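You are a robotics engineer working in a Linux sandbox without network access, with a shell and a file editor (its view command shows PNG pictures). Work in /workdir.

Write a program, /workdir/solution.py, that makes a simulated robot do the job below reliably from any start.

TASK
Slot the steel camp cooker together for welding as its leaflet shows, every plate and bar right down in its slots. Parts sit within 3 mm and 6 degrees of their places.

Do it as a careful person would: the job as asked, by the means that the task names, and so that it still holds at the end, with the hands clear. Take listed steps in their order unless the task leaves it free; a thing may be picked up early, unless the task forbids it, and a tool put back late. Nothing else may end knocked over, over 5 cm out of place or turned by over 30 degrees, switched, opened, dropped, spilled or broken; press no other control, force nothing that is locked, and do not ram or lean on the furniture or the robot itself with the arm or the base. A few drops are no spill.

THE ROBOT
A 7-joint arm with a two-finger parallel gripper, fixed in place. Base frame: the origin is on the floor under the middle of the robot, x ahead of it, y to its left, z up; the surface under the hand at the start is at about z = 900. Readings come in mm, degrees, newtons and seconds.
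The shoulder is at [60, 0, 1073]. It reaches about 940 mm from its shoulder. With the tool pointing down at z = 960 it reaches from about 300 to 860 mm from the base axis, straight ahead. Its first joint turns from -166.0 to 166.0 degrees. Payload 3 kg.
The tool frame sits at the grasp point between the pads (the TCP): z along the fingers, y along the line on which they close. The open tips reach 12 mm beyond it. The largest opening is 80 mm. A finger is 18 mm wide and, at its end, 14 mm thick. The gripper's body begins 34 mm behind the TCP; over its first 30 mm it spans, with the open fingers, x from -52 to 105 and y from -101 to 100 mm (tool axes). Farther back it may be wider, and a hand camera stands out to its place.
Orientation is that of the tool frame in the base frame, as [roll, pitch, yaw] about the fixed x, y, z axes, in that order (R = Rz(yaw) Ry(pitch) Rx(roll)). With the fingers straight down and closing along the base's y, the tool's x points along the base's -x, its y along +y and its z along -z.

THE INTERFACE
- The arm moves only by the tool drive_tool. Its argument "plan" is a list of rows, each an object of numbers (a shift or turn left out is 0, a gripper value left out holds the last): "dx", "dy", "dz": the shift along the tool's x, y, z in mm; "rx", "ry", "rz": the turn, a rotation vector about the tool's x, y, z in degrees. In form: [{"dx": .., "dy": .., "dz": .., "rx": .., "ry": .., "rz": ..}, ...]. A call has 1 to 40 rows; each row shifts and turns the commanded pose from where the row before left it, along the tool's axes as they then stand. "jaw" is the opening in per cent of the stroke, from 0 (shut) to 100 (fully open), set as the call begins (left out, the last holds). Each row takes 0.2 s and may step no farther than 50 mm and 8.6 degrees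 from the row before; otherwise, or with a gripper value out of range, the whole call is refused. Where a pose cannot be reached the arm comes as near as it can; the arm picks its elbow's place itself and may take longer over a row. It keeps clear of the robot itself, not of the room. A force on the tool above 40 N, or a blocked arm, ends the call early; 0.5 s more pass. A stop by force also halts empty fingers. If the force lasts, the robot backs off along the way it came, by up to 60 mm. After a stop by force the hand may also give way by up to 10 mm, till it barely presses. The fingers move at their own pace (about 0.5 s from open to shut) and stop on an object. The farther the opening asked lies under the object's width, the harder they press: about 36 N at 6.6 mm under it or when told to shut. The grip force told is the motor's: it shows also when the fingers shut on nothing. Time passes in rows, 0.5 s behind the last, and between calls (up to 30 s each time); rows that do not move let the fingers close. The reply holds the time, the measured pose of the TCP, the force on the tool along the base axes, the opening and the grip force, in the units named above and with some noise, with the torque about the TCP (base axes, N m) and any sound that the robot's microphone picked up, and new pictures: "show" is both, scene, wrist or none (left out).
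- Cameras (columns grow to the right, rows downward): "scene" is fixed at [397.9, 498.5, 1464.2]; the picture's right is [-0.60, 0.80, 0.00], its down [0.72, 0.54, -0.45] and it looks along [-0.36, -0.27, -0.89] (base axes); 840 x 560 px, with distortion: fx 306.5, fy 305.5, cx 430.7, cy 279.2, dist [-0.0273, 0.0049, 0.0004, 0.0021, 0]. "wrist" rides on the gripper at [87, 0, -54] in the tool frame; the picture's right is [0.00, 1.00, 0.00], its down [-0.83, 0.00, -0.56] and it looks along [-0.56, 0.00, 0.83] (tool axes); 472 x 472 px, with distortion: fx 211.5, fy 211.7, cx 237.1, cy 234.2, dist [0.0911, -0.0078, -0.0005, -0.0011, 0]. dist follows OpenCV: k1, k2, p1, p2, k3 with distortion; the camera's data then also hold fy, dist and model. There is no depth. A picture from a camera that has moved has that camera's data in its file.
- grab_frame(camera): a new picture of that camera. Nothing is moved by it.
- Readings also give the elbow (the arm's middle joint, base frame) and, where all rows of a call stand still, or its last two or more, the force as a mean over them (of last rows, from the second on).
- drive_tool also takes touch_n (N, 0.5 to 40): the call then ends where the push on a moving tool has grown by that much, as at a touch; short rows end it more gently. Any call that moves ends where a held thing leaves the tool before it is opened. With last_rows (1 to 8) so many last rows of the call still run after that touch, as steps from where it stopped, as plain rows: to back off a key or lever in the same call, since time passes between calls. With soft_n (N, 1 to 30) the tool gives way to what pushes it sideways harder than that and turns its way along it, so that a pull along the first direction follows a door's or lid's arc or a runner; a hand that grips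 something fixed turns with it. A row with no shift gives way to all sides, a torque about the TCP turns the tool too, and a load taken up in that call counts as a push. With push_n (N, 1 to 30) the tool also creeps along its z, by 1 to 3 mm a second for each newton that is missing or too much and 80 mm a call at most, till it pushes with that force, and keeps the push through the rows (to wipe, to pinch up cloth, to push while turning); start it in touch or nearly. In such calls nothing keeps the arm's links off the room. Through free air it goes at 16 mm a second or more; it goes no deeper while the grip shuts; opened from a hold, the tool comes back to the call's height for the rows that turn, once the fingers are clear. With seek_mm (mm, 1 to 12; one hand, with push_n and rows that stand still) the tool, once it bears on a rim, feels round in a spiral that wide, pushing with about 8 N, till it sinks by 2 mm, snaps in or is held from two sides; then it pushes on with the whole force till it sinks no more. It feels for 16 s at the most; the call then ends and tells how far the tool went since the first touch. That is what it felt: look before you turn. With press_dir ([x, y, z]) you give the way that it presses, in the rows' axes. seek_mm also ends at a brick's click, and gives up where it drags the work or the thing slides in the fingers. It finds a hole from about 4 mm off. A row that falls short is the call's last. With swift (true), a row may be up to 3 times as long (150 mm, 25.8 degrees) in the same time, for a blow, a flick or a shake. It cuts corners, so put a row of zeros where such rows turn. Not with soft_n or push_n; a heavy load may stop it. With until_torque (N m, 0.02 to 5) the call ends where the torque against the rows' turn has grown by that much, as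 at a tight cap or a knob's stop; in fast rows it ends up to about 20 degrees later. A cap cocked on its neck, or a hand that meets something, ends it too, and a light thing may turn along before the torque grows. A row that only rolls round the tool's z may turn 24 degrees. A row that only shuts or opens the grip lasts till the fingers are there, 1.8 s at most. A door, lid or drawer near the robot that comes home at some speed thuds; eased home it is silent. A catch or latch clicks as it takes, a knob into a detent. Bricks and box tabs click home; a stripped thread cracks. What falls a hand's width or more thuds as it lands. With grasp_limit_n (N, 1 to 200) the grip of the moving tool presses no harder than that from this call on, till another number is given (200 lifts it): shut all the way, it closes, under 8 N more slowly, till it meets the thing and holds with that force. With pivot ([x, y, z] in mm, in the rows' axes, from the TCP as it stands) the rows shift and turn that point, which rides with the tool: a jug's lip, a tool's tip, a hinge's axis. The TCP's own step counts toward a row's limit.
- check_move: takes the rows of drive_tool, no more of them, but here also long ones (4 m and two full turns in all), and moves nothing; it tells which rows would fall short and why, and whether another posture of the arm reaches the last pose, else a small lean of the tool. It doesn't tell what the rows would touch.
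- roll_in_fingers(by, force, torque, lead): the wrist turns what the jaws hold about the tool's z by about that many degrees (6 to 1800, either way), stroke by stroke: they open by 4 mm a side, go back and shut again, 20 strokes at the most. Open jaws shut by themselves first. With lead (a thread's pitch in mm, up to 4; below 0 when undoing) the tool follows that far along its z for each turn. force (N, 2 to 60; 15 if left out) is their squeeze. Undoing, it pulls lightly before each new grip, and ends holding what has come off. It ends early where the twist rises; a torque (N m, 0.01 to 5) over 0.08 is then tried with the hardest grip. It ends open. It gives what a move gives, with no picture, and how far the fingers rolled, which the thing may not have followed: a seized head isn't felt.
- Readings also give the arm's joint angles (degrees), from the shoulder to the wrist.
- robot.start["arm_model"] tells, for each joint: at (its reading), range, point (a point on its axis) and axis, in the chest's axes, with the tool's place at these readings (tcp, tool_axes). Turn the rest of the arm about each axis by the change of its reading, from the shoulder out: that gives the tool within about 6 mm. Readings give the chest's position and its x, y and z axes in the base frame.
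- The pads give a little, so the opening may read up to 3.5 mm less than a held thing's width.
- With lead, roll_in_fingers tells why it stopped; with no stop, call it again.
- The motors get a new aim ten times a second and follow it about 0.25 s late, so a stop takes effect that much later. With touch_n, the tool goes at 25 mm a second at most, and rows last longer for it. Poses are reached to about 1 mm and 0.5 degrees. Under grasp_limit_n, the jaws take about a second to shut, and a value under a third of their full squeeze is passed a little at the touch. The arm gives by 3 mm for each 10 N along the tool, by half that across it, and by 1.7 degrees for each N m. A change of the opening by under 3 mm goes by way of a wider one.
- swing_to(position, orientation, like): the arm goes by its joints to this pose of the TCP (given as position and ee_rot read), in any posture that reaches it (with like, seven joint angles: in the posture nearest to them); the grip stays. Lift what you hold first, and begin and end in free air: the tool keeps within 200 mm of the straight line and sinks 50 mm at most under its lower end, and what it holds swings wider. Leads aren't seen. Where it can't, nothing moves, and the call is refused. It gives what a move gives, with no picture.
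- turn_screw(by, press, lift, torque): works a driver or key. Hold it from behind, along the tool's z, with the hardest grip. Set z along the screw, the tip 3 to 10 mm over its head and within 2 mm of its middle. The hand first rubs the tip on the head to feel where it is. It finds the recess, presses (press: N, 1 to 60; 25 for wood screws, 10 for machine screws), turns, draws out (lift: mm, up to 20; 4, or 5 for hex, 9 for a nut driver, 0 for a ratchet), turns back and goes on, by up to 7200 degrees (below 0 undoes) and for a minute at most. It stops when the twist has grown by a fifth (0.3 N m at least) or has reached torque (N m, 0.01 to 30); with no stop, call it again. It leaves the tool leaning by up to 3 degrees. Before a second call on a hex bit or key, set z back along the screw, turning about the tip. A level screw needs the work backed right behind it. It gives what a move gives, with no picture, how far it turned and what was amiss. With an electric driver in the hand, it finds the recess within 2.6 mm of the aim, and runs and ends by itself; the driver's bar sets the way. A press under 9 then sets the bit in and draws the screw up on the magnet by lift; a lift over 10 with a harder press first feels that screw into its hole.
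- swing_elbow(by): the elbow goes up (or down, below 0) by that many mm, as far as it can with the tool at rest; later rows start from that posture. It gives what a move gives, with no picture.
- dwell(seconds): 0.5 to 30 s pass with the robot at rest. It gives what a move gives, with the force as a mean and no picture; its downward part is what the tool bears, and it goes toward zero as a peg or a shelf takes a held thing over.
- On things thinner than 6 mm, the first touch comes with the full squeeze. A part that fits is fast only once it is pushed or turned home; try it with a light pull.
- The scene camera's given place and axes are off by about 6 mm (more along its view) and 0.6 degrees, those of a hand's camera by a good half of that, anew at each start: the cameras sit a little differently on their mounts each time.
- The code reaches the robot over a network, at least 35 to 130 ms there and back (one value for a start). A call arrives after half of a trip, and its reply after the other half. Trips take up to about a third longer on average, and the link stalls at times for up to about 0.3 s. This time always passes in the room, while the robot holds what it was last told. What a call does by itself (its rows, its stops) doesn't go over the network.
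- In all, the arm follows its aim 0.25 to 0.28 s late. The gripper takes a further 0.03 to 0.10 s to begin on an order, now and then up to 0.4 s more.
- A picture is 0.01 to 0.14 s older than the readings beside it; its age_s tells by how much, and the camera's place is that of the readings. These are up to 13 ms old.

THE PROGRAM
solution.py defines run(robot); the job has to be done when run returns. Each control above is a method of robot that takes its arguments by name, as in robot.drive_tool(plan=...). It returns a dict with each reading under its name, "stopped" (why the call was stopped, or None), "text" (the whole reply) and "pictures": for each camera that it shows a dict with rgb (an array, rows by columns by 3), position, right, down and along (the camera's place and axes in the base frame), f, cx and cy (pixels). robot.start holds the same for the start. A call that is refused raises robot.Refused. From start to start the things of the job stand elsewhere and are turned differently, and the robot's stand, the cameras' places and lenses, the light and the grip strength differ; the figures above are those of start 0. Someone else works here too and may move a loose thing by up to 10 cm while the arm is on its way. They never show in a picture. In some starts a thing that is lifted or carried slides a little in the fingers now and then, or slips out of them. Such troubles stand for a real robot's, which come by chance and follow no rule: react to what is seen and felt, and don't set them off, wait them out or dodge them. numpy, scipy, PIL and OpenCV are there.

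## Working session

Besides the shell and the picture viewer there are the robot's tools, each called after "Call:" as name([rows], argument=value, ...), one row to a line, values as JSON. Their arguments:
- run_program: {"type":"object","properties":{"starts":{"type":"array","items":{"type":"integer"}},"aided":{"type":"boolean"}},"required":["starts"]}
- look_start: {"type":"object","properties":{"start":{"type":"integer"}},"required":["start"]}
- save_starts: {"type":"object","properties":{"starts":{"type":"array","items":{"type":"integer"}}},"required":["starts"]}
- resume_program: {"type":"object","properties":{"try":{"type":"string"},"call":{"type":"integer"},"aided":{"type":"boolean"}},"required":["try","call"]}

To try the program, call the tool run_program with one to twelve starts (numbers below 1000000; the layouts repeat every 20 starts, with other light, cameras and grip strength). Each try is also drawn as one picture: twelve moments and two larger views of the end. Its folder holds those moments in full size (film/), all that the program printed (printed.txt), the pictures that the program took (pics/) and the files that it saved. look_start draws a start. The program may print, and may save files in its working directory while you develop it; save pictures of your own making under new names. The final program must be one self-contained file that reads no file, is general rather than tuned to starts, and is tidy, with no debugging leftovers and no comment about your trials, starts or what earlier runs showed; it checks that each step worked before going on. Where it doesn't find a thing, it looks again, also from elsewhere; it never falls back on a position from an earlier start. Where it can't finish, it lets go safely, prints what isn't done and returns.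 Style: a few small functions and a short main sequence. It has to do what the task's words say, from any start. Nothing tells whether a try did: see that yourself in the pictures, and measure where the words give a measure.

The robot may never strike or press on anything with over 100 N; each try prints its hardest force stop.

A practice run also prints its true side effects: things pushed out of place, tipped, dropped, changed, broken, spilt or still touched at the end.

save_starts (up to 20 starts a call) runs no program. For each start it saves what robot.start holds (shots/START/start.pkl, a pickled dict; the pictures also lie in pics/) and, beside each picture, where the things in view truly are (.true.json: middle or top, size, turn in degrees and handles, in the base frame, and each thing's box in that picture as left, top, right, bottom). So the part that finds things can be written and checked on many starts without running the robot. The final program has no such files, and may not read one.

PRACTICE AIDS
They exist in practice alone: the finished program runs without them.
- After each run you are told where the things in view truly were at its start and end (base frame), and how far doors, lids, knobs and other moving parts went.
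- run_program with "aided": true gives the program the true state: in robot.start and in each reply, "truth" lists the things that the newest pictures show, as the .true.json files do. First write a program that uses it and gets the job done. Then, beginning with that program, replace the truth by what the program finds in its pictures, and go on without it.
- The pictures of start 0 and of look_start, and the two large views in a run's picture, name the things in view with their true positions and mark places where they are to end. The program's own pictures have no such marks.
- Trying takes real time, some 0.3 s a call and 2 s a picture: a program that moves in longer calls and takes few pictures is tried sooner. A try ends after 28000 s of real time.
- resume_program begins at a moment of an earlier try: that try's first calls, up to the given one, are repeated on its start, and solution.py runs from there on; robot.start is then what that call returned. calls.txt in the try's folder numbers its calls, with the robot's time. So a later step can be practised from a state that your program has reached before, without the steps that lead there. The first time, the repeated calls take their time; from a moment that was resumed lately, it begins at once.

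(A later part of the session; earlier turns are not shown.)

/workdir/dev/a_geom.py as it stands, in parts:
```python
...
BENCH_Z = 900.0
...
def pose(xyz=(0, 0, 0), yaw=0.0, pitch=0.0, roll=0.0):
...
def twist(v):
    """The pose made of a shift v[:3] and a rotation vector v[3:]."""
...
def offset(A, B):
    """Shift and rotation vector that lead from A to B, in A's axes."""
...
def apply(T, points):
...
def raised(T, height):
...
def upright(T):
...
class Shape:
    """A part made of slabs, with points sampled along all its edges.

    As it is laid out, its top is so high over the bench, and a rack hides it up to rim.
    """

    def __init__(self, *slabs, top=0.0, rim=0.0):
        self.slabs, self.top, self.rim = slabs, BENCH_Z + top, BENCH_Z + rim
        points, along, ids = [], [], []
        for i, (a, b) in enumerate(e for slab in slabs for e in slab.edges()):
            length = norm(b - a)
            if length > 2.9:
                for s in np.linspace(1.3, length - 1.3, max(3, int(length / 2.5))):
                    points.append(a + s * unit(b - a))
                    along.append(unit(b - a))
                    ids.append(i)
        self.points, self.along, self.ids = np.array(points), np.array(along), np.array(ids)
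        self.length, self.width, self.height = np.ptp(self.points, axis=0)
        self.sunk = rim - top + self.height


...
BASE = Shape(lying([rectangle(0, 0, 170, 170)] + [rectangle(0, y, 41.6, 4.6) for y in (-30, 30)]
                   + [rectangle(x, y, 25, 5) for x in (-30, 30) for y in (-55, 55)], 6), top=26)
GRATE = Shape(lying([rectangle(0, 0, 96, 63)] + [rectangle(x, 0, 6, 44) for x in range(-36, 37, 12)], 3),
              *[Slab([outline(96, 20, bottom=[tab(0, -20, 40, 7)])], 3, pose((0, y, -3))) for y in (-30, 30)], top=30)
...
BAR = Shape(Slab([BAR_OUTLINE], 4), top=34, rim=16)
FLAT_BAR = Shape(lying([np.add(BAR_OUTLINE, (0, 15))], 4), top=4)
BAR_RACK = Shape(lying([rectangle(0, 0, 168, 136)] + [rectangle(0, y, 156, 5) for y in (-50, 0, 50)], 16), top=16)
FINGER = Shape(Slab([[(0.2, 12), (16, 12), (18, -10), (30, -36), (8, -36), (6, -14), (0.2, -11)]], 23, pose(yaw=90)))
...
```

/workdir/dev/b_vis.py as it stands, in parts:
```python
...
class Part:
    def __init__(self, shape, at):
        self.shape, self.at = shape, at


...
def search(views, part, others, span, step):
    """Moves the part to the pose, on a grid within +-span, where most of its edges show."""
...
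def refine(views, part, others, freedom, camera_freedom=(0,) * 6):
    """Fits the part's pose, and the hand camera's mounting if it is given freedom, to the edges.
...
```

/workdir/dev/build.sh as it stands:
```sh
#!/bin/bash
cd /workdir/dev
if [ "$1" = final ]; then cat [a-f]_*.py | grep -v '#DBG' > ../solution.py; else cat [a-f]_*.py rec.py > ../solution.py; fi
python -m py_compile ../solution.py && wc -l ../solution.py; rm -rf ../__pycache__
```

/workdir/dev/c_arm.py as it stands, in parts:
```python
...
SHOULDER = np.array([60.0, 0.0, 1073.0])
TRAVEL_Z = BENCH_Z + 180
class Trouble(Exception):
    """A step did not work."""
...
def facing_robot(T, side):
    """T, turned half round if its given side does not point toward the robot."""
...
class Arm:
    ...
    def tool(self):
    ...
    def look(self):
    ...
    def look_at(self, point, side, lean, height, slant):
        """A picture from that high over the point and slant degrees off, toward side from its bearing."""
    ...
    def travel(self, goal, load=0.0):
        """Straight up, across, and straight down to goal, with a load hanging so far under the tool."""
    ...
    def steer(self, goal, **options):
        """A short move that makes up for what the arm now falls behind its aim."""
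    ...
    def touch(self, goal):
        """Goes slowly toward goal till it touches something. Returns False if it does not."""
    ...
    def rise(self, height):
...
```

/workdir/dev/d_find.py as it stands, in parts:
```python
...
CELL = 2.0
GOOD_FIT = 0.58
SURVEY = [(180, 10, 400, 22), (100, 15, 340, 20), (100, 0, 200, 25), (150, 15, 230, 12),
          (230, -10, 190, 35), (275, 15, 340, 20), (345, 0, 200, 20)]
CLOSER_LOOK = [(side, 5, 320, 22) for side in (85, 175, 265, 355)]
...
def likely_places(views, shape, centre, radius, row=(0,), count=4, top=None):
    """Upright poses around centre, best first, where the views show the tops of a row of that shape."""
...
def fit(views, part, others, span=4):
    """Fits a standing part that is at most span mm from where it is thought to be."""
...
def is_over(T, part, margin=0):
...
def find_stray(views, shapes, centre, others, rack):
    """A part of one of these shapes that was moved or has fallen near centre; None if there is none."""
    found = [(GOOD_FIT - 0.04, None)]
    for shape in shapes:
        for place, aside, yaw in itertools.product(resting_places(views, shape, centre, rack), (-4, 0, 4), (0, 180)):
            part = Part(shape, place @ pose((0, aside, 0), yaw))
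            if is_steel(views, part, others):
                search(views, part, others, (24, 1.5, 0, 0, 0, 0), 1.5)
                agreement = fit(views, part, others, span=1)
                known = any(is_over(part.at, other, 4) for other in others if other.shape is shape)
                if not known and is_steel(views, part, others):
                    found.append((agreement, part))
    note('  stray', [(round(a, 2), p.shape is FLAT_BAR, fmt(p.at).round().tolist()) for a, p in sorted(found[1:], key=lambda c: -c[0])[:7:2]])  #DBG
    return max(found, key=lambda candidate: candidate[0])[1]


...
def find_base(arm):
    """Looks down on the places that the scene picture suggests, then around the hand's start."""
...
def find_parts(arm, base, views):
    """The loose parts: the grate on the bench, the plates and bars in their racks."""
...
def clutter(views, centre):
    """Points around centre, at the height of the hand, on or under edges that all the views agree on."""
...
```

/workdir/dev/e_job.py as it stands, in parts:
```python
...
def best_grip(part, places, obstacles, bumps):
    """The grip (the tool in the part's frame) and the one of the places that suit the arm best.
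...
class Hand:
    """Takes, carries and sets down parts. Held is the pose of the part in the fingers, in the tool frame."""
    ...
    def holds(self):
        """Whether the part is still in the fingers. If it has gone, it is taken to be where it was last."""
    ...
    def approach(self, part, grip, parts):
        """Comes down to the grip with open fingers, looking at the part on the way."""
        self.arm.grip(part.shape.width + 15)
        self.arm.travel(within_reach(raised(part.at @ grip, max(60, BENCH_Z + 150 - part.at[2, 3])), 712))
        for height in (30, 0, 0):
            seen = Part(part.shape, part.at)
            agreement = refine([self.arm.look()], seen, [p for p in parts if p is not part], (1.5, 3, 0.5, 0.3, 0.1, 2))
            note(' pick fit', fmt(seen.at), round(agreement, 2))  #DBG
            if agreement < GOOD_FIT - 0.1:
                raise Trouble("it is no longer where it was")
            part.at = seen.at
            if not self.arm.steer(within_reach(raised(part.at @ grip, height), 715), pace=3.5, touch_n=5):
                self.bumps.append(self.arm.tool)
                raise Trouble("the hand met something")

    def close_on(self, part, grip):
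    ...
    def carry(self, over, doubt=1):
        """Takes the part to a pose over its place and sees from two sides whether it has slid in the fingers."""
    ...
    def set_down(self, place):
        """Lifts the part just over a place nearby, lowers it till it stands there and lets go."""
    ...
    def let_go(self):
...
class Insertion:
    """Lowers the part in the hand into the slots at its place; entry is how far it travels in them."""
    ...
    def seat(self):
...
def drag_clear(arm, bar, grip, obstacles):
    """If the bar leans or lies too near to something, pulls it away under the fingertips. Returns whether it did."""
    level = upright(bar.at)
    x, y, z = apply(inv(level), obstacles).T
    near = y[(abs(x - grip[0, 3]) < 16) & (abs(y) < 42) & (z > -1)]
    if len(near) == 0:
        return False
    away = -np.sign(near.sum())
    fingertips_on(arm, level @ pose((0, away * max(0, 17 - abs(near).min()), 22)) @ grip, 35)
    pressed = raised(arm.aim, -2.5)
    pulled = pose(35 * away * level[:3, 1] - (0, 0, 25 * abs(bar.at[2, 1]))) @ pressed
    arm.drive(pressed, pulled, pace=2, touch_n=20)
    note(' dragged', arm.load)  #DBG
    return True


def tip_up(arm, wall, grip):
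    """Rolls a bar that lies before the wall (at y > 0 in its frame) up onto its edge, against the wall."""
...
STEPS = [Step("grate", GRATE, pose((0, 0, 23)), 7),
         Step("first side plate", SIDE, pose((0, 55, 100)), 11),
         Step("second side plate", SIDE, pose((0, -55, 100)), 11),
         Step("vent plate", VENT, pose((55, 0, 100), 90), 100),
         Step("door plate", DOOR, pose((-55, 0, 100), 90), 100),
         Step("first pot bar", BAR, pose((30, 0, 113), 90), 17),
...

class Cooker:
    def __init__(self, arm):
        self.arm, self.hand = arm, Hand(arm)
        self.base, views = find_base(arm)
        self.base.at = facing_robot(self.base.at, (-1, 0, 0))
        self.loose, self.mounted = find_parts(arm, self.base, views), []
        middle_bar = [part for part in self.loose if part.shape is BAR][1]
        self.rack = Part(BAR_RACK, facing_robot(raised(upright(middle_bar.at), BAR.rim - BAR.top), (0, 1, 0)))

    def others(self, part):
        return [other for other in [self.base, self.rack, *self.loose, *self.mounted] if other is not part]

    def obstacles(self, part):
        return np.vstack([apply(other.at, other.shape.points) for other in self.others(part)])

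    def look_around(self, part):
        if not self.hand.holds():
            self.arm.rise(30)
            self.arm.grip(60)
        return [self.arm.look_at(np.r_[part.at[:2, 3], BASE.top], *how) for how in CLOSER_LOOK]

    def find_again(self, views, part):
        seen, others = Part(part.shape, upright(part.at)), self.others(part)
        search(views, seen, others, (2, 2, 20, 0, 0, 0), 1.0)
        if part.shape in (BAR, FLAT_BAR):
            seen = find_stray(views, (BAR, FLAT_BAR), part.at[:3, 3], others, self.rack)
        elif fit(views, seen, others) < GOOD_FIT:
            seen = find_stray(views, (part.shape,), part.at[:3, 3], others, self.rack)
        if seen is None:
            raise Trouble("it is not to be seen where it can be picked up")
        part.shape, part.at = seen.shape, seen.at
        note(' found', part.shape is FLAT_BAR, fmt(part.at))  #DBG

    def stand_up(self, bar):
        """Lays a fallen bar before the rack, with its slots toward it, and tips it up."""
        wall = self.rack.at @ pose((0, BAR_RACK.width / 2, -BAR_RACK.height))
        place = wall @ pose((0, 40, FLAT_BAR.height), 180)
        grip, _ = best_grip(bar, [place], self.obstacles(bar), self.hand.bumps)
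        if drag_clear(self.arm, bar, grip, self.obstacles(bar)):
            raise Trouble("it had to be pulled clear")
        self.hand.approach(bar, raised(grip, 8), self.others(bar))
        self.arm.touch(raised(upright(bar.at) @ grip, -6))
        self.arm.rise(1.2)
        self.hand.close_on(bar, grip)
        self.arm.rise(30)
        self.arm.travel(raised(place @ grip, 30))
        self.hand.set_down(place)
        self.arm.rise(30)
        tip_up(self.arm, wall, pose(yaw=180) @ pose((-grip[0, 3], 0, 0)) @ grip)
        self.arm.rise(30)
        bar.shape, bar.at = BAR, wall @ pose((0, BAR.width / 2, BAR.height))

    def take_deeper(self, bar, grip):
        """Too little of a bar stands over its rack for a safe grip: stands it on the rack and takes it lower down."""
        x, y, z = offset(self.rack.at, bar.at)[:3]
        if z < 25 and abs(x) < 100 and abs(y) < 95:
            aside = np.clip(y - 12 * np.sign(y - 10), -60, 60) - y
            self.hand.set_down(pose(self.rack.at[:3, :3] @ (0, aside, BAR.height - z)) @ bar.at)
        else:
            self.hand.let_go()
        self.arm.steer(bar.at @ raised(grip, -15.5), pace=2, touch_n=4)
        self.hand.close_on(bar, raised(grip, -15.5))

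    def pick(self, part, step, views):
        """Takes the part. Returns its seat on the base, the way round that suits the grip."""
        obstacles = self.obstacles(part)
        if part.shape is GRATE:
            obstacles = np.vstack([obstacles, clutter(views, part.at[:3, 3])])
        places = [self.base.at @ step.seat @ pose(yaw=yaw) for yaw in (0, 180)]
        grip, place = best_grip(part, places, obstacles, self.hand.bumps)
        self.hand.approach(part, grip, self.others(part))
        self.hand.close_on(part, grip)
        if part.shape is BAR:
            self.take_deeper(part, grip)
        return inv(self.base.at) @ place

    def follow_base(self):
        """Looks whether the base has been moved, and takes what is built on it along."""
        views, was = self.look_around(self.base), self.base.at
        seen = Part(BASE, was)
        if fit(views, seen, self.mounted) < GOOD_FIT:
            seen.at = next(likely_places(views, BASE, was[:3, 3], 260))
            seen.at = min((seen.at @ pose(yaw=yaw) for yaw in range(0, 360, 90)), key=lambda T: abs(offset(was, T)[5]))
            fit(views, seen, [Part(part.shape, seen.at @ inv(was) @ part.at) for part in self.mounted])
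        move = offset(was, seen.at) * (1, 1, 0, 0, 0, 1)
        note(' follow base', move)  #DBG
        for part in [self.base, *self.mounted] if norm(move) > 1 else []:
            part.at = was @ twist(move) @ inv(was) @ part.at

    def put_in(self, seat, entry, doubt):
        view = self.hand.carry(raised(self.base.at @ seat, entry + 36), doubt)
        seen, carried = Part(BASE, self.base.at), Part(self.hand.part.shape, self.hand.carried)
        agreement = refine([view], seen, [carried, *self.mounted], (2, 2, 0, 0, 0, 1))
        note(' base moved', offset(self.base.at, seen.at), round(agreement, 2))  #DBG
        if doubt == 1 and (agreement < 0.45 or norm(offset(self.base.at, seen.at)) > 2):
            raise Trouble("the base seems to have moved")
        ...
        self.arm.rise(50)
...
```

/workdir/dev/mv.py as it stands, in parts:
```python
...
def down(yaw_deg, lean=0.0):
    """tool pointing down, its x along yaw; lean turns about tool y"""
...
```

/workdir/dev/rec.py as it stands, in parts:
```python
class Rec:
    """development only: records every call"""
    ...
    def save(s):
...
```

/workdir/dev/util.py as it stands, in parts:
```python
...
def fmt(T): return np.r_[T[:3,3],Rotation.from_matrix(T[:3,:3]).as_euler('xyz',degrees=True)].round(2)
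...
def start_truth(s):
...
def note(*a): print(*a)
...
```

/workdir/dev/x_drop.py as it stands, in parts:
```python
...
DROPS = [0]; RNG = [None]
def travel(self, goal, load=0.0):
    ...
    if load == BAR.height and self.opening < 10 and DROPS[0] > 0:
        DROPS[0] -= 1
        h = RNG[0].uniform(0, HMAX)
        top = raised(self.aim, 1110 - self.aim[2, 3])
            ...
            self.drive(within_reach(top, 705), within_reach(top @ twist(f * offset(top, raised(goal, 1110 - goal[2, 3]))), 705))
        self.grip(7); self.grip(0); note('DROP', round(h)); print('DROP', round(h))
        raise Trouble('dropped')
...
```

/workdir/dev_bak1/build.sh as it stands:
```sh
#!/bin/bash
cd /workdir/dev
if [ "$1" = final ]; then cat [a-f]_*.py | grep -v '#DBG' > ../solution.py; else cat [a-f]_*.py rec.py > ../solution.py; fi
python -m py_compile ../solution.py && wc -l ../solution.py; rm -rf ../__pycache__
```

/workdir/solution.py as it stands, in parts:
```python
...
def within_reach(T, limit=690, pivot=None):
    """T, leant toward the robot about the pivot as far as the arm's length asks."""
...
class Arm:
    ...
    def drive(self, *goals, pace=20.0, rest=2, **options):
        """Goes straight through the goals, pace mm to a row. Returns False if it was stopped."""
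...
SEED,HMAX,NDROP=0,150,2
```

```bash
cd /workdir/dev; cp -r /workdir/dev /workdir/dev_bak2; python - <<'EOF'
s=open('d_find.py').read()
s=s.replace("found = [(GOOD_FIT - 0.04, None)]","found = [(FAIR_FIT, None)]").replace("GOOD_FIT = 0.58\n","GOOD_FIT, FAIR_FIT = 0.58, 0.48\n")
open('d_find.py','w').write(s)
s=open('b_vis.py').read()
s=s.replace("""        self.shape, self.at = shape, at
""","""        self.shape, self.at, self.failures = shape, at, 0
""")
open('b_vis.py','w').write(s)
s=open('e_job.py').read()
s=s.replace("GOOD_FIT - 0.1:","FAIR_FIT:")
s=s.replace('''    level = upright(bar.at)
    x, y, z = apply(inv(level), obstacles).T
    near = y[(abs(x - grip[0, 3]) < 16) & (abs(y) < 42) & (z > -1)]
''','''    level, slope = upright(bar.at), abs(bar.at[2, 1])
    x, y, z = apply(inv(level), obstacles).T
    near = y[(abs(x - grip[0, 3]) < 16) & (abs(y) < 42) & (z > 3 - 15 * slope)]
''').replace("25 * abs(bar.at[2, 1])","25 * slope")
a=s.index('class Cooker:')
s=s[:a]+'''class Cooker:
    def __init__(self, arm):
        self.arm, self.hand = arm, Hand(arm)
        self.base, self.rack, self.seat, self.loose, self.mounted = None, None, None, [], []

    def survey(self):
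        self.base, views = find_base(self.arm)
        self.base.at = facing_robot(self.base.at, (-1, 0, 0))
        self.loose = find_parts(self.arm, self.base, views)
        middle_bar = [part for part in self.loose if part.shape is BAR][1].at
        self.rack = Part(BAR_RACK, facing_robot(raised(upright(middle_bar), BAR_RACK.top - middle_bar[2, 3]), (0, 1, 0)))
        self.loose.sort(key=lambda part: norm(part.at[:3, 3] - SHOULDER))

    def others(self, part):
        return [other for other in [self.base, self.rack, *self.loose, *self.mounted] if other is not part]

    def obstacles(self, part):
        return np.vstack([apply(other.at, other.shape.points) for other in self.others(part)])

    def look_around(self, part):
        if not self.hand.holds():
            self.arm.rise(30)
            self.arm.grip(60)
        return [self.arm.look_at(np.r_[part.at[:2, 3], BASE.top], *how) for how in CLOSER_LOOK]

    def find_again(self, views, part):
        seen, others, is_bar = Part(part.shape, upright(part.at)), self.others(part), part.shape in BARS
        search(views, seen, others, (2, 2, 20, 0, 0, 0), 1.0)
        if (is_bar and not is_over(part.at, self.base)) or fit(views, seen, others) < GOOD_FIT:
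            seen = find_stray(views, BARS if is_bar else [part.shape], part.at[:3, 3], others, self.rack)
        if seen is None:
            raise Trouble("it is not to be seen where it can be picked up")
        part.shape, part.at = seen.shape, seen.at
        note(' found', part.shape is FLAT_BAR, fmt(part.at))  #DBG

    def stand_up(self, bar):
        """Lays a fallen bar before the rack, with its slots toward it, and tips it up."""
        wall = self.rack.at @ pose((0, BAR_RACK.width / 2, -BAR_RACK.height))
        place = wall @ pose((0, 40, FLAT_BAR.height), 180)
        grip, _ = best_grip(bar, [place], self.obstacles(bar), self.hand.bumps)
        if drag_clear(self.arm, bar, grip, self.obstacles(bar)):
            raise Trouble("it had to be pulled clear")
        self.hand.approach(bar, raised(grip, 8), self.others(bar))
        self.arm.touch(raised(upright(bar.at) @ grip, -6))
        self.arm.rise(1.2)
        self.hand.close_on(bar, grip)
        self.arm.rise(30)
        self.arm.travel(raised(place @ grip, 30))
        self.hand.set_down(place)
        self.arm.rise(30)
        tip_up(self.arm, wall, pose(yaw=180) @ pose((-grip[0, 3], 0, 0)) @ grip)
        self.arm.rise(30)
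        bar.shape, bar.at = BAR, wall @ pose((0, BAR.width / 2, BAR.height))

    def take_deeper(self, bar, grip):
        """Too little of a bar stands over its rack for a safe grip: stands it on the rack and takes it lower down."""
        _, y, z = offset(self.rack.at, bar.at)[:3]
        if z < 25 and is_over(bar.at, self.rack, 25):
            taken = np.array([200] + [offset(self.rack.at, other.at)[1] for other in self.loose if other is not bar])
            free = max((s for s in (-38, -12, 12, 38) if abs(s - np.clip(y, -50, 50)) < 20), key=lambda s: min(abs(taken - s)))
            self.hand.set_down(pose(self.rack.at[:3, :3] @ (0, free - y, BAR.height - z)) @ bar.at)
        else:
            self.hand.let_go()
        self.arm.steer(bar.at @ raised(grip, -15.5), pace=2, touch_n=4)
        self.hand.close_on(bar, raised(grip, -15.5))

    def pick(self, part, step, views):
        """Takes the part, and turns its seat on the base the way round that suits the grip."""
        obstacles = self.obstacles(part)
        if part.shape is GRATE:
            obstacles = np.vstack([obstacles, clutter(views, part.at[:3, 3])])
        places = [self.base.at @ step.seat @ pose(yaw=yaw) for yaw in (0, 180)]
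        grip, place = best_grip(part, places, obstacles, self.hand.bumps)
        self.seat = inv(self.base.at) @ place
        self.hand.approach(part, grip, self.others(part))
        self.hand.close_on(part, grip)
        if part.shape is BAR:
            self.take_deeper(part, grip)

    def follow_base(self):
        """Looks whether the base has been moved, and takes what is built on it along."""
        views, was = self.look_around(self.base), self.base.at
        for view in views:
            view.hand.append(Part(self.hand.part.shape, view.carrier @ self.hand.held))
        seen = Part(BASE, was)
        if fit(views, seen, self.mounted) < GOOD_FIT:
            seen.at = next(likely_places(views, BASE, was[:3, 3], 260))
            seen.at = min((seen.at @ pose(yaw=yaw) for yaw in range(0, 360, 90)), key=lambda T: abs(offset(was, T)[5]))
            if fit(views, seen, [Part(part.shape, seen.at @ inv(was) @ part.at) for part in self.mounted]) < FAIR_FIT:
                raise Trouble("the base is not to be seen")
        move = offset(was, seen.at) * (1, 1, 0, 0, 0, 1)
        note(' follow base', move)  #DBG
        for part in [self.base, *self.mounted] if norm(move) > 1 else []:
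            part.at = was @ twist(move) @ inv(was) @ part.at

    def put_in(self, entry, again):
        if again:
            self.hand.carry(raised(self.base.at @ self.seat, entry + 36))
            self.follow_base()
        view = self.hand.carry(raised(self.base.at @ self.seat, entry + 36), doubt=5 if again else 1)
        seen, carried = Part(BASE, self.base.at), Part(self.hand.part.shape, self.hand.carried)
        agreement = refine([view], seen, [carried, *self.mounted], (2, 2, 0, 0, 0, 1))
        note(' base moved', offset(self.base.at, seen.at), round(agreement, 2))  #DBG
        if not again and (agreement < 0.45 or norm(offset(self.base.at, seen.at)) > 2):
            raise Trouble("the base seems to have moved")
        Insertion(self.hand, self.base.at @ self.seat, entry).seat()
        self.hand.let_go()
        self.arm.rise(50)

    def put_back(self):
        """Sets what the hand holds down where it came from, or else on what is under it."""
        part = self.hand.part
        try:
            self.hand.carry(raised(part.at, part.shape.sunk + 36))
            Insertion(self.hand, part.at, part.shape.sunk).seat()
        except Trouble:
            self.arm.touch(raised(self.arm.tool, BENCH_Z - self.arm.tool[2, 3]))
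        if self.hand.holds():
            self.hand.let_go()

    def is_seated(self, views, part, step):
        seen = Part(step.shape, self.base.at @ step.seat)
        agreement = refine(views, seen, self.others(part), (2, 2, 2, 2, 2, 2))
        error = offset(self.base.at @ step.seat, seen.at)
        note(' placed', error, round(agreement, 2))  #DBG
        return agreement > GOOD_FIT and norm(error[:3]) < 2.5 and norm(error[3:]) < 4

    def attempt(self, part, step):
        """One go at a step, from whatever state the last one left."""
        if self.hand.holds() and part.shape is FLAT_BAR:
            self.put_back()
        held = self.hand.holds()
        if not held:
            views = self.look_around(part) if part.failures or part.shape is GRATE else []
            if is_over(part.at, self.base) and self.is_seated(views, part, step):
                return
            if views:
                self.find_again(views, part)
            if part.shape is FLAT_BAR:
                if any(other.shape is BAR and not other.failures for other in self.loose):
                    raise Trouble("it has fallen over and is left till the standing bars are out of the way")
                self.stand_up(part)
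            self.pick(part, step, views)
        self.put_in(step.entry, again=held)
        if not self.is_seated([self.arm.look()], part, step):
            raise Trouble("it does not look seated")

    def mount(self, step):
        """Puts in the step's part. Of like parts, another has its turn when one cannot be fetched."""
        self.hand.bumps = []
        note(step.name, 'call', len(self.arm.robot.log), 't', self.arm.now['time'])  #DBG
        alike = [part for part in self.loose if part.shape in (step.shape, FLAT_BAR)]
        for _ in range(8):
            part = self.hand.part or min(alike, key=lambda p: 0 if is_over(p.at, self.base) else 1 + p.failures // 2)
            try:
                self.attempt(part, step)
            except Trouble as trouble:
                print(f"{step.name}: {trouble}")
                note('TROUBLE', trouble, len(self.arm.robot.log))  #DBG
                part.failures += 1
            else:
                part.at = self.base.at @ step.seat
                self.loose.remove(part)
                return self.mounted.append(part)
        raise Trouble(f"the {step.name} could not be put in")

    def inspect(self):
        views = self.look_around(self.base)
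        note('final')  #DBG
        amiss = [step.name for part, step in zip(self.mounted, STEPS) if not self.is_seated(views, part, step)]
        print("Not seen right down in its slots: " + ", ".join(amiss) if amiss else "The cooker is slotted together.")

    def give_up(self, trouble):
        if self.hand.holds():
            self.put_back()
        self.arm.rise(max(30, TRAVEL_Z - self.arm.tool[2, 3]))
        missing = [step.name for step in STEPS[len(self.mounted):]] or ["the last look at the cooker"]
        print(f"Stopped because {trouble}. Not done: {', '.join(missing)}.")


def run(robot):
    robot = Rec(robot)  #DBG
    cooker = Cooker(Arm(robot))
    try:
        cooker.survey()
        for step in STEPS:
            cooker.mount(step)
        cooker.inspect()
    except Trouble as trouble:
        cooker.give_up(trouble)
    finally:  #DBG
        robot.save()  #DBG
'''
open('e_job.py','w').write(s)
s=open('a_geom.py').read()
s=s.replace("BAR_RACK = Shape(","BARS = BAR, FLAT_BAR\nBAR_RACK = Shape(")
s=s.replace('''    As it is laid out, its top is so high over the bench, and a rack hides it up to rim.
''','''    Top and rim are heights over the bench: of the part as it is laid out, and of the rack that it stands in.
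''')
open('a_geom.py','w').write(s)
EOF
./build.sh
cat > t33.py <<'EOF'
from util import *
for s in range(20):
    T=start_truth(s); bars=[t for t in T if t['name']=='pot bar']
    if len(bars)<3: print(s,'bars',len(bars)); continue
    c=np.mean([t['centre'] for t in bars],0); R=facing_robot(pose((*c[:2],916),bars[0]['yaw']),(0,1,0))
    print(s,[(t['name'],apply(inv(R),t['centre'])[:2].round().tolist(),t.get('size')) for t in T if t['name'] not in('pot bar',) and abs(apply(inv(R),t['centre'])[0])<260 and -10<apply(inv(R),t['centre'])[1]<330 and 'rack' not in t['name']])
EOF
python t33.py | cut -c1-260; cat /workdir/runs/011_start*/printed.txt | head -30
```

```text
1074 ../solution.py
0 [('fire grate', [36.0, 167.0], [63.0, 96.0, 30.0])]
1 [('cooker base', [203.0, 139.0], [170.0, 170.0, 26.0]), ('fire grate', [-130.0, 126.0], [63.0, 96.0, 30.0])]
2 [('fire grate', [49.0, 181.0], [63.0, 96.0, 30.0])]
3 [('cooker base', [181.0, 12.0], [170.0, 170.0, 26.0]), ('fire grate', [3.0, 153.0], [63.0, 96.0, 30.0])]
4 [('fire grate', [132.0, 196.0], [63.0, 96.0, 30.0]), ('knurled lock nut', [-205.0, 30.0], [44.0, 44.0, 14.0]), ('new grinding disc', [-205.0, 30.0], [115.0, 115.0, 6.0]), ('burnt brush block', [-206.0, 155.0], [20.0, 30.0, 28.0])]
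5 [('fire grate', [7.0, 159.0], [63.0, 96.0, 30.0])]
6 [('cooker base', [194.0, 11.0], [170.0, 170.0, 26.0]), ('fire grate', [-91.0, 156.0], [63.0, 96.0, 30.0])]
7 [('cooker base', [198.0, 42.0], [170.0, 170.0, 26.0]), ('fire grate', [30.0, 190.0], [63.0, 96.0, 30.0]), ('knurled lock nut', [-205.0, 30.0], [44.0, 44.0, 14.0]), ('new grinding disc', [-205.0, 30.0], [115.0, 115.0, 6.0])]
8 [('cooker base', [199.0, 12.0], [170.0, 170.0, 26.0]), ('fire grate', [203.0, 165.0], [63.0, 96.0, 30.0])]
9 [('cooker base', [193.0, 19.0], [170.0, 170.0, 26.0]), ('fire grate', [-13.0, 168.0], [63.0, 96.0, 30.0]), ('knurled lock nut', [-205.0, 30.0], [44.0, 44.0, 14.0]), ('new grinding disc', [-205.0, 30.0], [115.0, 115.0, 6.0]), ('burnt brush block', [-206.0, 15
10 [('cooker base', [184.0, 97.0], [170.0, 170.0, 26.0]), ('fire grate', [-87.0, 178.0], [63.0, 96.0, 30.0])]
11 [('cooker base', [186.0, 99.0], [170.0, 170.0, 26.0]), ('fire grate', [-79.0, 170.0], [63.0, 96.0, 30.0])]
12 [('cooker base', [194.0, 50.0], [170.0, 170.0, 26.0]), ('fire grate', [-8.0, 154.0], [63.0, 96.0, 30.0]), ('knurled lock nut', [-204.0, 30.0], [44.0, 44.0, 14.0]), ('new grinding disc', [-204.0, 30.0], [115.0, 115.0, 6.0]), ('burnt brush block', [-205.0, 15
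13 [('cooker base', [192.0, 78.0], [170.0, 170.0, 26.0]), ('left workbench drawer', [69.0, 67.0], None)]
14 [('cooker base', [177.0, 86.0], [170.0, 170.0, 26.0]), ('fire grate', [-47.0, 160.0], [63.0, 96.0, 30.0])]
15 [('cooker base', [187.0, 4.0], [170.0, 170.0, 26.0]), ('fire grate', [-115.0, 162.0], [63.0, 96.0, 30.0])]
16 [('cooker base', [190.0, 114.0], [170.0, 170.0, 26.0]), ('fire grate', [-45.0, 148.0], [63.0, 96.0, 30.0])]
17 [('cooker base', [199.0, 83.0], [170.0, 170.0, 26.0]), ('knurled lock nut', [-206.0, 30.0], [44.0, 44.0, 14.0]), ('new grinding disc', [-206.0, 30.0], [115.0, 115.0, 6.0]), ('burnt brush block', [-205.0, 155.0], [20.0, 30.0, 28.0])]
18 [('cooker base', [188.0, 19.0], [170.0, 170.0, 26.0]), ('fire grate', [-18.0, 190.0], [63.0, 96.0, 30.0])]
19 [('cooker base', [204.0, 78.0], [170.0, 170.0, 26.0])]
[np.True_, np.True_, np.True_, np.True_, np.True_, np.True_, np.True_, np.True_]
[np.True_, np.True_, np.True_, np.True_, np.True_, np.True_, np.True_, np.True_]
second pot bar: the arm was stopped on its way
second pot bar: it is not standing where it can be picked up
second pot bar: it is not standing where it can be picked up
second pot bar: it is not standing where it can be picked up
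second pot bar: it is not standing where it can be picked up
second pot bar: it is not standing where it can be picked up
the second pot bar could not be put in
first pot bar: it did not come up in the fingers
first pot bar: the arm was stopped on its way
[np.True_, np.True_, np.True_, np.True_, np.True_, np.True_, np.True_, np.True_]
grate: it is no longer where it was
[np.True_, np.True_, np.True_, np.True_, np.True_, np.True_, np.True_, np.True_]
second pot bar: the fingers did not close on it
[np.True_, np.True_, np.True_, np.True_, np.True_, np.True_, np.True_, np.True_]
```

```bash
cd /workdir/dev; python - <<'EOF'
s=open('x_drop.py').read()
a=s.index("        h = RNG[0]"); b=s.index("        self.grip(7)")
s=s[:a]+'''        h = RNG[0].uniform(5, HMAX); r = RNG[0].choice([-1, 1]) * RNG[0].uniform(10, 20)
        self.drive(within_reach(raised(self.aim, h + 15) @ pose((0, RNG[0].uniform(-SIDEWAYS, SIDEWAYS), 0), yaw=RNG[0].uniform(-8, 8), roll=r), 705))
'''+s[b:]
s=s.replace("self.grip(7); self.grip(0)","self.grip(30); self.grip(0); self.drive(level)").replace("        DROPS[0] -= 1\n","        DROPS[0] -= 1; level = raised(self.aim, 40)\n")
open('x_drop.py','w').write(s)
EOF
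./build.sh; (cat x_drop.py; echo "SEED,HMAX,NDROP,SIDEWAYS=0,100,1,10") >> ../solution.py
```

```text
1074 ../solution.py
```

Call:
run_program(starts=[13,24], aided=true)

```text
start 13: the program ran to its end; ended at 1157 s after 572 calls; force stops 0; side effects: none; picture: runs/015_start13/film.png
truly, at the start (base frame, mm): cooker base middle [534.0, -98.0, 913.0], turned -83.0 degrees; fire grate middle [740.0, -58.0, 915.0], turned -111.0 degrees; side plate middle [477.0, 100.0, 960.0], turned -90.0 degrees; side plate middle [537.0, 100.0, 960.0], turned -90.0 degrees; door plate middle [597.0, 100.0, 954.0], turned -90.0 degrees; vent plate middle [657.0, 100.0, 954.0], turned -90.0 degrees; pot bar middle [562.0, -290.0, 919.0], turned -90.0 degrees; pot bar middle [612.0, -290.0, 919.0], turned -90.0 degrees; pot bar middle [662.0, -290.0, 919.0], turned -90.0 degrees; left workbench drawer middle [545.0, -221.0, 778.0], slid to 0.0 (shut 0.0, open 415.0)
truly, at the end (base frame, mm): cooker base middle [534.0, -98.0, 913.0], turned -83.0 degrees; fire grate middle [534.0, -98.0, 934.0], turned 96.0 degrees; side plate middle [528.0, -43.0, 971.0], turned -174.0 degrees; side plate middle [540.0, -152.0, 971.0], turned -174.0 degrees; door plate middle [479.0, -104.0, 976.0], turned 96.0 degrees; vent plate middle [588.0, -92.0, 976.0], turned -84.0 degrees; pot bar middle [445.0, -299.0, 902.0], turned -87.0 degrees; pot bar middle [563.0, -94.0, 1024.0], turned -83.0 degrees; pot bar middle [475.0, -290.0, 902.0], turned -87.0 degrees; knurled lock nut middle [582.0, -495.0, 1021.0], turned -90.0 degrees; new grinding disc middle [582.0, -495.0, 1011.0], turned -90.0 degrees; burnt brush block middle [457.0, -495.0, 914.0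], turned -90.0 degrees; clogged dust filter middle [457.0, -555.0, 914.0], turned -90.0 degrees
truly, parts that move: left workbench drawer slides from 0 (shut) to 415 (open) mm: 0 at the start, 0 to 0 on the way, 0 at the end
door plate: it is no longer where it was
DROP 97
first pot bar: dropped
first pot bar: it has fallen over and is left till the standing bars are out of the way
first pot bar: the arm was stopped on its way
second pot bar: it is not in the fingers
DROP 58
second pot bar: dropped
second pot bar: it is no longer where it was
second pot bar: it could not be pushed up to the rack
second pot bar: it is not in the fingers
second pot bar: it had to be pulled clear
second pot bar: it is not to be seen where it can be picked up
second pot bar: it is not to be seen where it can be picked up
Stopped because the second pot bar could not be put in. Not done: second pot bar, third pot bar.

start 24: the program ran to its end; ended at 1295 s after 625 calls; force stops 0; side effects: none; picture: runs/015_start24/film.png
truly, at the start (base frame, mm): cooker base middle [500.0, 440.0, 913.0], turned 50.0 degrees; fire grate middle [370.0, 218.0, 915.0], turned 65.0 degrees; side plate middle [231.0, 443.0, 960.0], turned -45.0 degrees; side plate middle [274.0, 486.0, 960.0], turned -45.0 degrees; door plate middle [316.0, 528.0, 954.0], turned -45.0 degrees; vent plate middle [359.0, 571.0, 954.0], turned -45.0 degrees; pot bar middle [567.0, 228.0, 919.0], turned -45.0 degrees; pot bar middle [603.0, 263.0, 919.0], turned -45.0 degrees; pot bar middle [638.0, 298.0, 919.0], turned -45.0 degrees
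truly, at the end (base frame, mm): cooker base middle [500.0, 440.0, 913.0], turned 50.0 degrees; fire grate middle [500.0, 440.0, 934.0], turned -130.0 degrees; side plate middle [535.0, 482.0, 971.0], turned -40.0 degrees; side plate middle [465.0, 398.0, 971.0], turned -40.0 degrees; door plate middle [457.0, 475.0, 976.0], turned 50.0 degrees; vent plate middle [543.0, 405.0, 976.0], turned -130.0 degrees; pot bar middle [500.0, 440.0, 1024.0], turned -129.0 degrees; pot bar middle [524.0, 421.0, 1024.0], turned -130.0 degrees; pot bar middle [691.0, 359.0, 902.0], turned -42.0 degrees; ear defenders middle [759.0, 484.0, 941.0], turned 46.0 degrees; knurled lock nut middle [726.0, 97.0, 1021.0], turned -45.0 degrees; new grinding disc middle [726.0, 97.0, 1011.0], turned -45.0 degrees; cooker leaflet middle [699.0, 635.0, 1220.0], turned -45.0 degrees; burnt brush block middle [638.0, 8.0, 914.0], turned -45.0 degrees; clogged dust filter middle [680.0, -34.0, 914.0], turned -45.0 degrees; grinder leaflet middle [1116.0, 218.0, 1220.0], turned -45.0 degrees
DROP 10
first pot bar: dropped
first pot bar: it has fallen over and is left till the standing bars are out of the way
DROP 25
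second pot bar: dropped
second pot bar: the hand met something
third pot bar: the hand met something
third pot bar: the hand met something
third pot bar: the hand met something
third pot bar: the hand met something
third pot bar: the hand met something
third pot bar: the hand met something
third pot bar: the hand met something
third pot bar: the hand met something
Stopped because the third pot bar could not be put in. Not done: third pot bar.
```

```bash
cd /workdir/runs; sed -n '/^door plate/,$p' 015_start13/notes.txt | sed 's/stopped in row//; s/the force on the tool//' | cut -c1-220
```

```text
door plate call 183 t 345.6
 plan 0.42186635193308464 [  0.   0. -24. 180.   0.   0.]
 pick fit [ 596.78   99.77 1003.53   -0.17   -0.03   90.46] 0.64
 pick fit [ 596.74   99.78 1003.67    0.1    -0.02   90.46] 0.38
TROUBLE it is no longer where it was 190
 TRUE 208 []
 found False [ 596.79   99.9  1003.15    0.14    0.01   90.07]
 plan 0.4220227332747041 [  0.   0. -24. 180.   0.   0.]
 pick fit [ 596.98  100.01 1003.36   -0.03    0.01   90.13] 0.72
 pick fit [ 597.19  100.3  1003.71   -0.16    0.03   90.14] 0.65
 pick fit [ 597.08  100.13 1004.53   -0.07    0.02   90.01] 0.73
 closed [ 0.17 -0.01  0.03 -0.23 -0.18  0.01] [-0.28  0.33 -0.07 -0.1   0.01 -0.02] 4.2
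 in hand [-0.28 -0.18 -0.66 -0.01 -0.02 -0.03] 0.84 true (array([-0.47, -0.43, -0.03]), 0) 4.2 226
 base moved [ 0.59 -0.18  0.   -0.   -0.   -0.25] 0.59
  at 7 [  0.23   0.26 108.63  -0.    -0.     0.09] [-0.12 -0.32 -3.49  0.01 -0.02  0.02]
  down [ 0.27  0.57  0.53 -0.   -0.   -0.31] [-1.3   0.48  8.29]
  press [ 0.25  0.33  0.54 -0.1  -0.   -0.31] [0.1  0.64 3.6 ]
 let go [ 479.49 -104.15 1025.97   -0.1    -0.    -83.7 ] [-0.18 -0.05 -2.71  0.03  0.03  0.  ]
 placed [-0.27 -0.21  0.49 -0.02  0.35 -0.3 ] 0.73
first pot bar call 242 t 465.9
 plan 0.27471447414110983 [  0.    0.    0.5 180.    0.  180. ]
 pick fit [ 561.81 -289.81  933.1    -0.01    0.02   89.96] 0.98
 pick fit [ 561.76 -289.55  933.09   -0.01    0.02   90.  ] 0.96
 pick fit [ 561.68 -289.92  933.46   -0.04    0.     90.  ] 0.72
 closed [-0.52 -0.02 -0.34 -0.24  0.3   0.1 ] [ 0.17 -0.27  0.28  0.01  0.02 -0.01] 3.5
  STOP  9:  changed by as much as  [ 574.2 -289.5  946.4  179.8   -0.4  -90.1] [ 0.8   0.1  -0.2  -0.07  0.    0.01]
 let go [ 574.2  -290.03  945.56    0.2     0.1    89.9 ] [ 0.8   0.1  -0.2  -0.07  0.    0.01]
 closed [ 0.05  0.44 -0.04  0.2   0.1  -0.  ] [ 0.34  0.05 -0.03  0.11 -0.01  0.02] 3.6
DROP 97
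TROUBLE dropped 264
 TRUE 282 [([469.0, -297.0, 902.0], array([ -7., 143., -14.]), 90)]
  stray [(np.float64(0.69), True, [468.0, -297.0, 904.0, -0.0, 0.0, 99.0]), (np.float64(0.68), True, [468.0, -297.0, 904.0, -0.0, 0.0, 99.0]), (np.float64(0.61), True, [468.0, -298.0, 904.0, 0.0, -0.0, -81.0])]
 found True [ 467.96 -297.14  903.85   -0.02    0.01   99.19]
TROUBLE it has fallen over and is left till the standing bars are out of the way 282
 plan 0.2699381202952449 [  0.    0.    0.5 180.    0.  180. ]
 pick fit [ 611.82 -289.89  933.72   -0.03   -0.01   89.9 ] 0.99
 pick fit [ 611.79 -290.06  933.52   -0.02    0.     89.88] 0.96
 pick fit [ 611.9  -289.73  933.72   -0.04   -0.01   89.94] 0.77
 closed [ 0.27  0.3  -0.08 -0.24 -0.19 -0.06] [ 0.03  0.27  0.58  0.06 -0.02  0.04] 3.6
  STOP  8:  changed by as much as  [ 600.2 -289.8  946.4 -179.8    0.1  -90. ] [-0.3  -0.1  -0.7   0.08  0.    0.01]
 let go [ 600.2  -289.53  945.82   -0.2     0.09   90.  ] [-0.3  -0.1  -0.7   0.08  0.    0.01]
 closed [ 0.84  0.86  0.22 -0.3   0.31 -0.1 ] [ 0.01  0.07  0.07 -0.03  0.01  0.  ] 3.9
  STOP  8: the held thing left the tool; the commanded  [ 600.4 -289.1 1102.7  179.9   -0.4  -90. ] [ 0.5   0.1   1.7   0.   -0.02  0.02]
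TROUBLE the arm was stopped on its way 301
 TRUE 319 [([469.0, -297.0, 902.0], array([ -7., 143., -14.]), 90), ([600.0, -288.0, 931.0], array([ 1., 12., 15.]), 0)]
  stray [(np.float64(0.84), False, [600.0, -288.0, 945.0, -0.0, -0.0, 90.0]), (np.float64(0.65), False, [602.0, -288.0, 937.0, 0.0, 0.0, 90.0]), (np.float64(0.65), False, [602.0, -288.0, 937.0, 0.0, 0.0, 90.0])]
 found False [ 599.68 -288.16  944.52   -0.02   -0.     90.12]
 plan 0.2708578926145426 [  0.    0.    0.5 180.    0.  180. ]
 pick fit [ 599.99 -287.45  944.54   -0.01   -0.01   89.94] 0.94
 pick fit [ 599.81 -287.5   944.51   -0.04   -0.01   89.98] 0.9
 pick fit [ 599.94 -287.31  944.48   -0.12   -0.     90.05] 0.88
 closed [ 0.79  0.34  0.18  0.18 -0.3  -0.15] [ 0.32 -0.04  0.1  -0.07 -0.01  0.03] 3.7
 let go [ 599.6  -287.31  944.48   -0.3    -0.     90.2 ] [ 0.32 -0.04  0.1  -0.07 -0.01  0.03]
 closed [ 0.09 -0.42 -0.42 -0.4   0.1  -0.  ] [-0.06  0.17  0.24  0.15  0.02  0.05] 3.7
 in hand [-0.62  0.17  1.31  0.01  0.08 -0.01] 0.79 true (array([-0.14, -0.4 ,  1.32]), 0) 3.7 340
 base moved [ 0.19  0.14  0.    0.    0.   -0.21] 0.63
  at 4 [-0.27 -0.19 23.15  0.2  -0.12  0.19] [-0.05 -0.12 -1.01  0.    0.01 -0.01]
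  STOP  20:  changed by as much as [ 563.7  -93.9 1023.1  179.8    0.   -83.2] [-1.1  -0.1   0.3  -0.08  0.   -0.01]
  down [-0.29 -0.19  0.56  0.2  -0.02  0.19] [-1.05  0.02  1.31]
  press [ 0.05  0.13  0.46  0.   -0.02  0.09] [ 1.21 -0.24  6.35]
 let go [ 563.36  -94.15 1038.89    0.     -0.02   96.7 ] [ 1.7   0.48  3.78 -0.06  0.   -0.11]
 placed [0.15 0.45 0.43 0.41 0.31 0.03] 0.9
second pot bar call 351 t 680.4
 plan 0.26800916218144805 [  0.    0.    0.5 180.    0.  180. ]
 pick fit [ 661.76 -290.03  934.07   -0.03    0.02   89.97] 0.99
 pick fit [ 661.86 -289.75  933.79   -0.03    0.03   89.95] 0.9
 pick fit [ 661.65 -289.77  933.5    -0.07    0.04   89.95] 0.81
 closed [-0.37 -0.45  0.8  -0.07 -0.04 -0.35] [-0.28  0.07  0.02  0.    0.   -0.04] 3.8
  STOP  8:  changed by as much as  [ 650.6 -289.7  945.3 -180.     0.   -90.1] [ 0.4   0.3   0.2  -0.1   0.01  0.  ]
 let go [ 650.6  -290.07  945.6    -0.      0.04   89.9 ] [ 0.4   0.3   0.2  -0.1   0.01  0.  ]
 closed [ 0.72  0.5  -1.5  -0.    0.06  0.  ] [ 0.49  0.03  1.95  0.29 -0.01  0.02] 3.9
  STOP  7: the held thing left the tool; the commanded  [ 650.2 -291.3  960.8 -180.     0.   -90.1] [ 0.14 -0.35  0.06  0.02  0.   -0.02]
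TROUBLE it is not in the fingers 369
 TRUE 387 [([469.0, -297.0, 902.0], array([ -7., 143., -14.]), 90), ([651.0, -292.0, 931.0], array([ -3., -39.,  15.]), 0)]
  stray [(np.float64(0.81), False, [650.0, -292.0, 944.0, -0.0, 0.0, -91.0]), (np.float64(0.69), False, [653.0, -292.0, 936.0, 0.0, 0.0, 89.0]), (np.float64(0.69), False, [653.0, -292.0, 936.0, 0.0, 0.0, 89.0]), (np.floa
 found False [ 650.5  -291.73  943.98   -0.      0.01  -90.63]
 plan 0.2678341247989832 [  0.    0.    0.5 180.    0.    0. ]
 pick fit [ 650.49 -291.55  944.01   -0.      0.02  -90.71] 0.96
 pick fit [ 650.62 -291.51  944.03   -0.02    0.01  -90.69] 0.92
 pick fit [ 650.68 -291.3   944.07    0.04    0.01  -90.66] 0.84
 closed [-0.29  0.79  0.17 -0.24  0.31 -0.06] [ 0.26  0.17  0.06  0.11  0.01 -0.01] 3.7
 let go [ 649.9  -291.29  944.07   -0.2     0.01  -90.6 ] [ 0.26  0.17  0.06  0.11  0.01 -0.01]
 closed [ 0.42  0.34  0.07 -0.    0.31 -0.  ] [-0.26  0.18  0.23  0.05  0.   -0.01] 3.7
DROP 58
TROUBLE dropped 406
 TRUE 424 [([469.0, -297.0, 902.0], array([ -7., 143., -14.]), 90), ([637.0, -291.0, 918.0], array([ -2., -25.,   2.]), 90)]
  stray [(np.float64(0.78), True, [636.0, -291.0, 920.0, 0.0, -0.0, -100.0]), (np.float64(0.75), True, [637.0, -291.0, 919.0, 0.0, -0.0, -99.0]), (np.float64(0.66), True, [636.0, -291.0, 920.0, -0.0, 0.0, 80.0])]
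 found True [ 636.43 -291.43  919.64    0.03   -0.02  -99.66]
 plan 0.2807387986859865 [  0.   0.   9. 180.   0.   0.]
 pick fit [ 636.46 -290.69  919.42    0.02   -0.02  -99.8 ] 0.9
 pick fit [ 636.43 -291.25  919.38    0.02   -0.02  -99.57] 0.08
TROUBLE it is no longer where it was 431
 TRUE 449 [([469.0, -297.0, 902.0], array([ -7., 143., -14.]), 90), ([608.0, -301.0, 918.0], array([-12.,   4.,   2.]), 90)]
  stray [(np.float64(0.73), True, [608.0, -300.0, 920.0, 0.0, -0.0, -103.0]), (np.float64(0.7), True, [608.0, -300.0, 920.0, 0.0, -0.0, -103.0]), (np.float64(0.66), True, [608.0, -300.0, 920.0, -0.0, 0.0, 76.0]), (np.flo
 found True [ 607.59 -300.33  920.28    0.01   -0.01 -103.49]
 plan 0.27690880322926137 [  0.   0.   9. 180.   0.   0.]
 pick fit [ 607.78 -300.89  920.06    0.01   -0.01 -103.53] 0.88
 pick fit [ 607.91 -300.65  919.46    0.02   -0.   -103.57] 0.88
 pick fit [ 608.22 -300.63  919.39    0.03    0.02 -103.56] 0.81
  STOP  12:  changed by as much as [ 608.4 -300.6  928.4 -180.     0.1 -103.6] [ 0.8  -0.6   1.4   0.01  0.   -0.02]
 closed [-0.05 -0.08 -1.01 -0.03 -0.08  0.04] [ 0.02 -0.12  0.02 -0.1   0.02 -0.07] 29.0
  STOP  33:  changed by as much as [ 502.7 -288.9  917.   180.    -0.1  -89.6] [-0.1   1.1  -0.5  -0.03  0.   -0.01]
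 let go [ 502.7  -288.98  906.99    0.     -0.18  -89.6 ] [-0.1   1.1  -0.5  -0.03  0.   -0.01]
  STOP  6:  changed by as much as  [ 458.1 -289.6  916.1  179.9   -0.1  -90. ] [-0.1   0.1   0.9   0.   -0.02  0.02]
TROUBLE it could not be pushed up to the rack 480
 TRUE 498 [([469.0, -297.0, 902.0], array([ -7., 143., -14.]), 90), ([508.0, -288.0, 902.0], array([  2., 104., -14.]), 90)]
  stray [(np.float64(0.69), True, [468.0, -297.0, 904.0, -0.0, 0.0, 99.0]), (np.float64(0.68), True, [468.0, -297.0, 903.0, -0.0, 0.0, 99.0]), (np.float64(0.65), True, [508.0, -288.0, 904.0, 0.0, 0.0, -88.0]), (np.float6
 found True [ 467.78 -297.3   903.57   -0.01    0.02   99.07]
 plan 0.3360854293498642 [  0.   0.   9. 180.   0.   0.]
 pick fit [ 468.34 -297.3   903.45   -0.      0.02   99.06] 0.88
 pick fit [ 468.73 -296.98  903.38    0.01    0.02   99.12] 0.81
 pick fit [ 468.84 -296.66  903.44    0.01    0.03   99.17] 0.85
  STOP  6:  changed by as much as  [ 469.6 -296.2  916.2 -180.     0.2   99.4] [-0.5  -1.    0.5  -0.02 -0.04  0.01]
 closed [ 1.34  0.17 -4.86 -0.01 -0.17 -0.23] [ 0.03  0.27  0.26 -0.02  0.02 -0.01] 0.1
TROUBLE it is not in the fingers 511
 TRUE 529 [([469.0, -297.0, 902.0], array([ -7., 143., -14.]), 90), ([507.0, -288.0, 902.0], array([  2., 105., -14.]), 90)]
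  stray [(np.float64(0.89), True, [507.0, -288.0, 903.0, 0.0, -0.0, -88.0]), (np.float64(0.76), True, [508.0, -288.0, 903.0, 0.0, -0.0, -88.0]), (np.float64(0.72), True, [507.0, -288.0, 903.0, -0.0, -0.0, 92.0])]
 found True [ 507.38 -288.28  903.4     0.14   -0.01  -88.13]
 plan 0.31579892554491373 [  0.   0.   9. 180.   0.   0.]
  STOP  21:  changed by as much as [ 507.7 -287.8  916.2  179.9    0.4  -88.1] [ 0.    0.8   0.6   0.05  0.   -0.01]
 dragged [ 1.6  -0.37  3.98 -0.03  0.02  0.  ]
TROUBLE it had to be pulled clear 536
 TRUE 554 [([445.0, -299.0, 902.0], array([ -9., 167., -14.]), 90), ([475.0, -290.0, 902.0], array([ -0., 137., -14.]), 90)]
  stray []
TROUBLE it is not to be seen where it can be picked up 554
 TRUE 572 [([445.0, -299.0, 902.0], array([ -9., 167., -14.]), 90), ([475.0, -290.0, 902.0], array([ -0., 137., -14.]), 90)]
  stray []
TROUBLE it is not to be seen where it can be picked up 572
```

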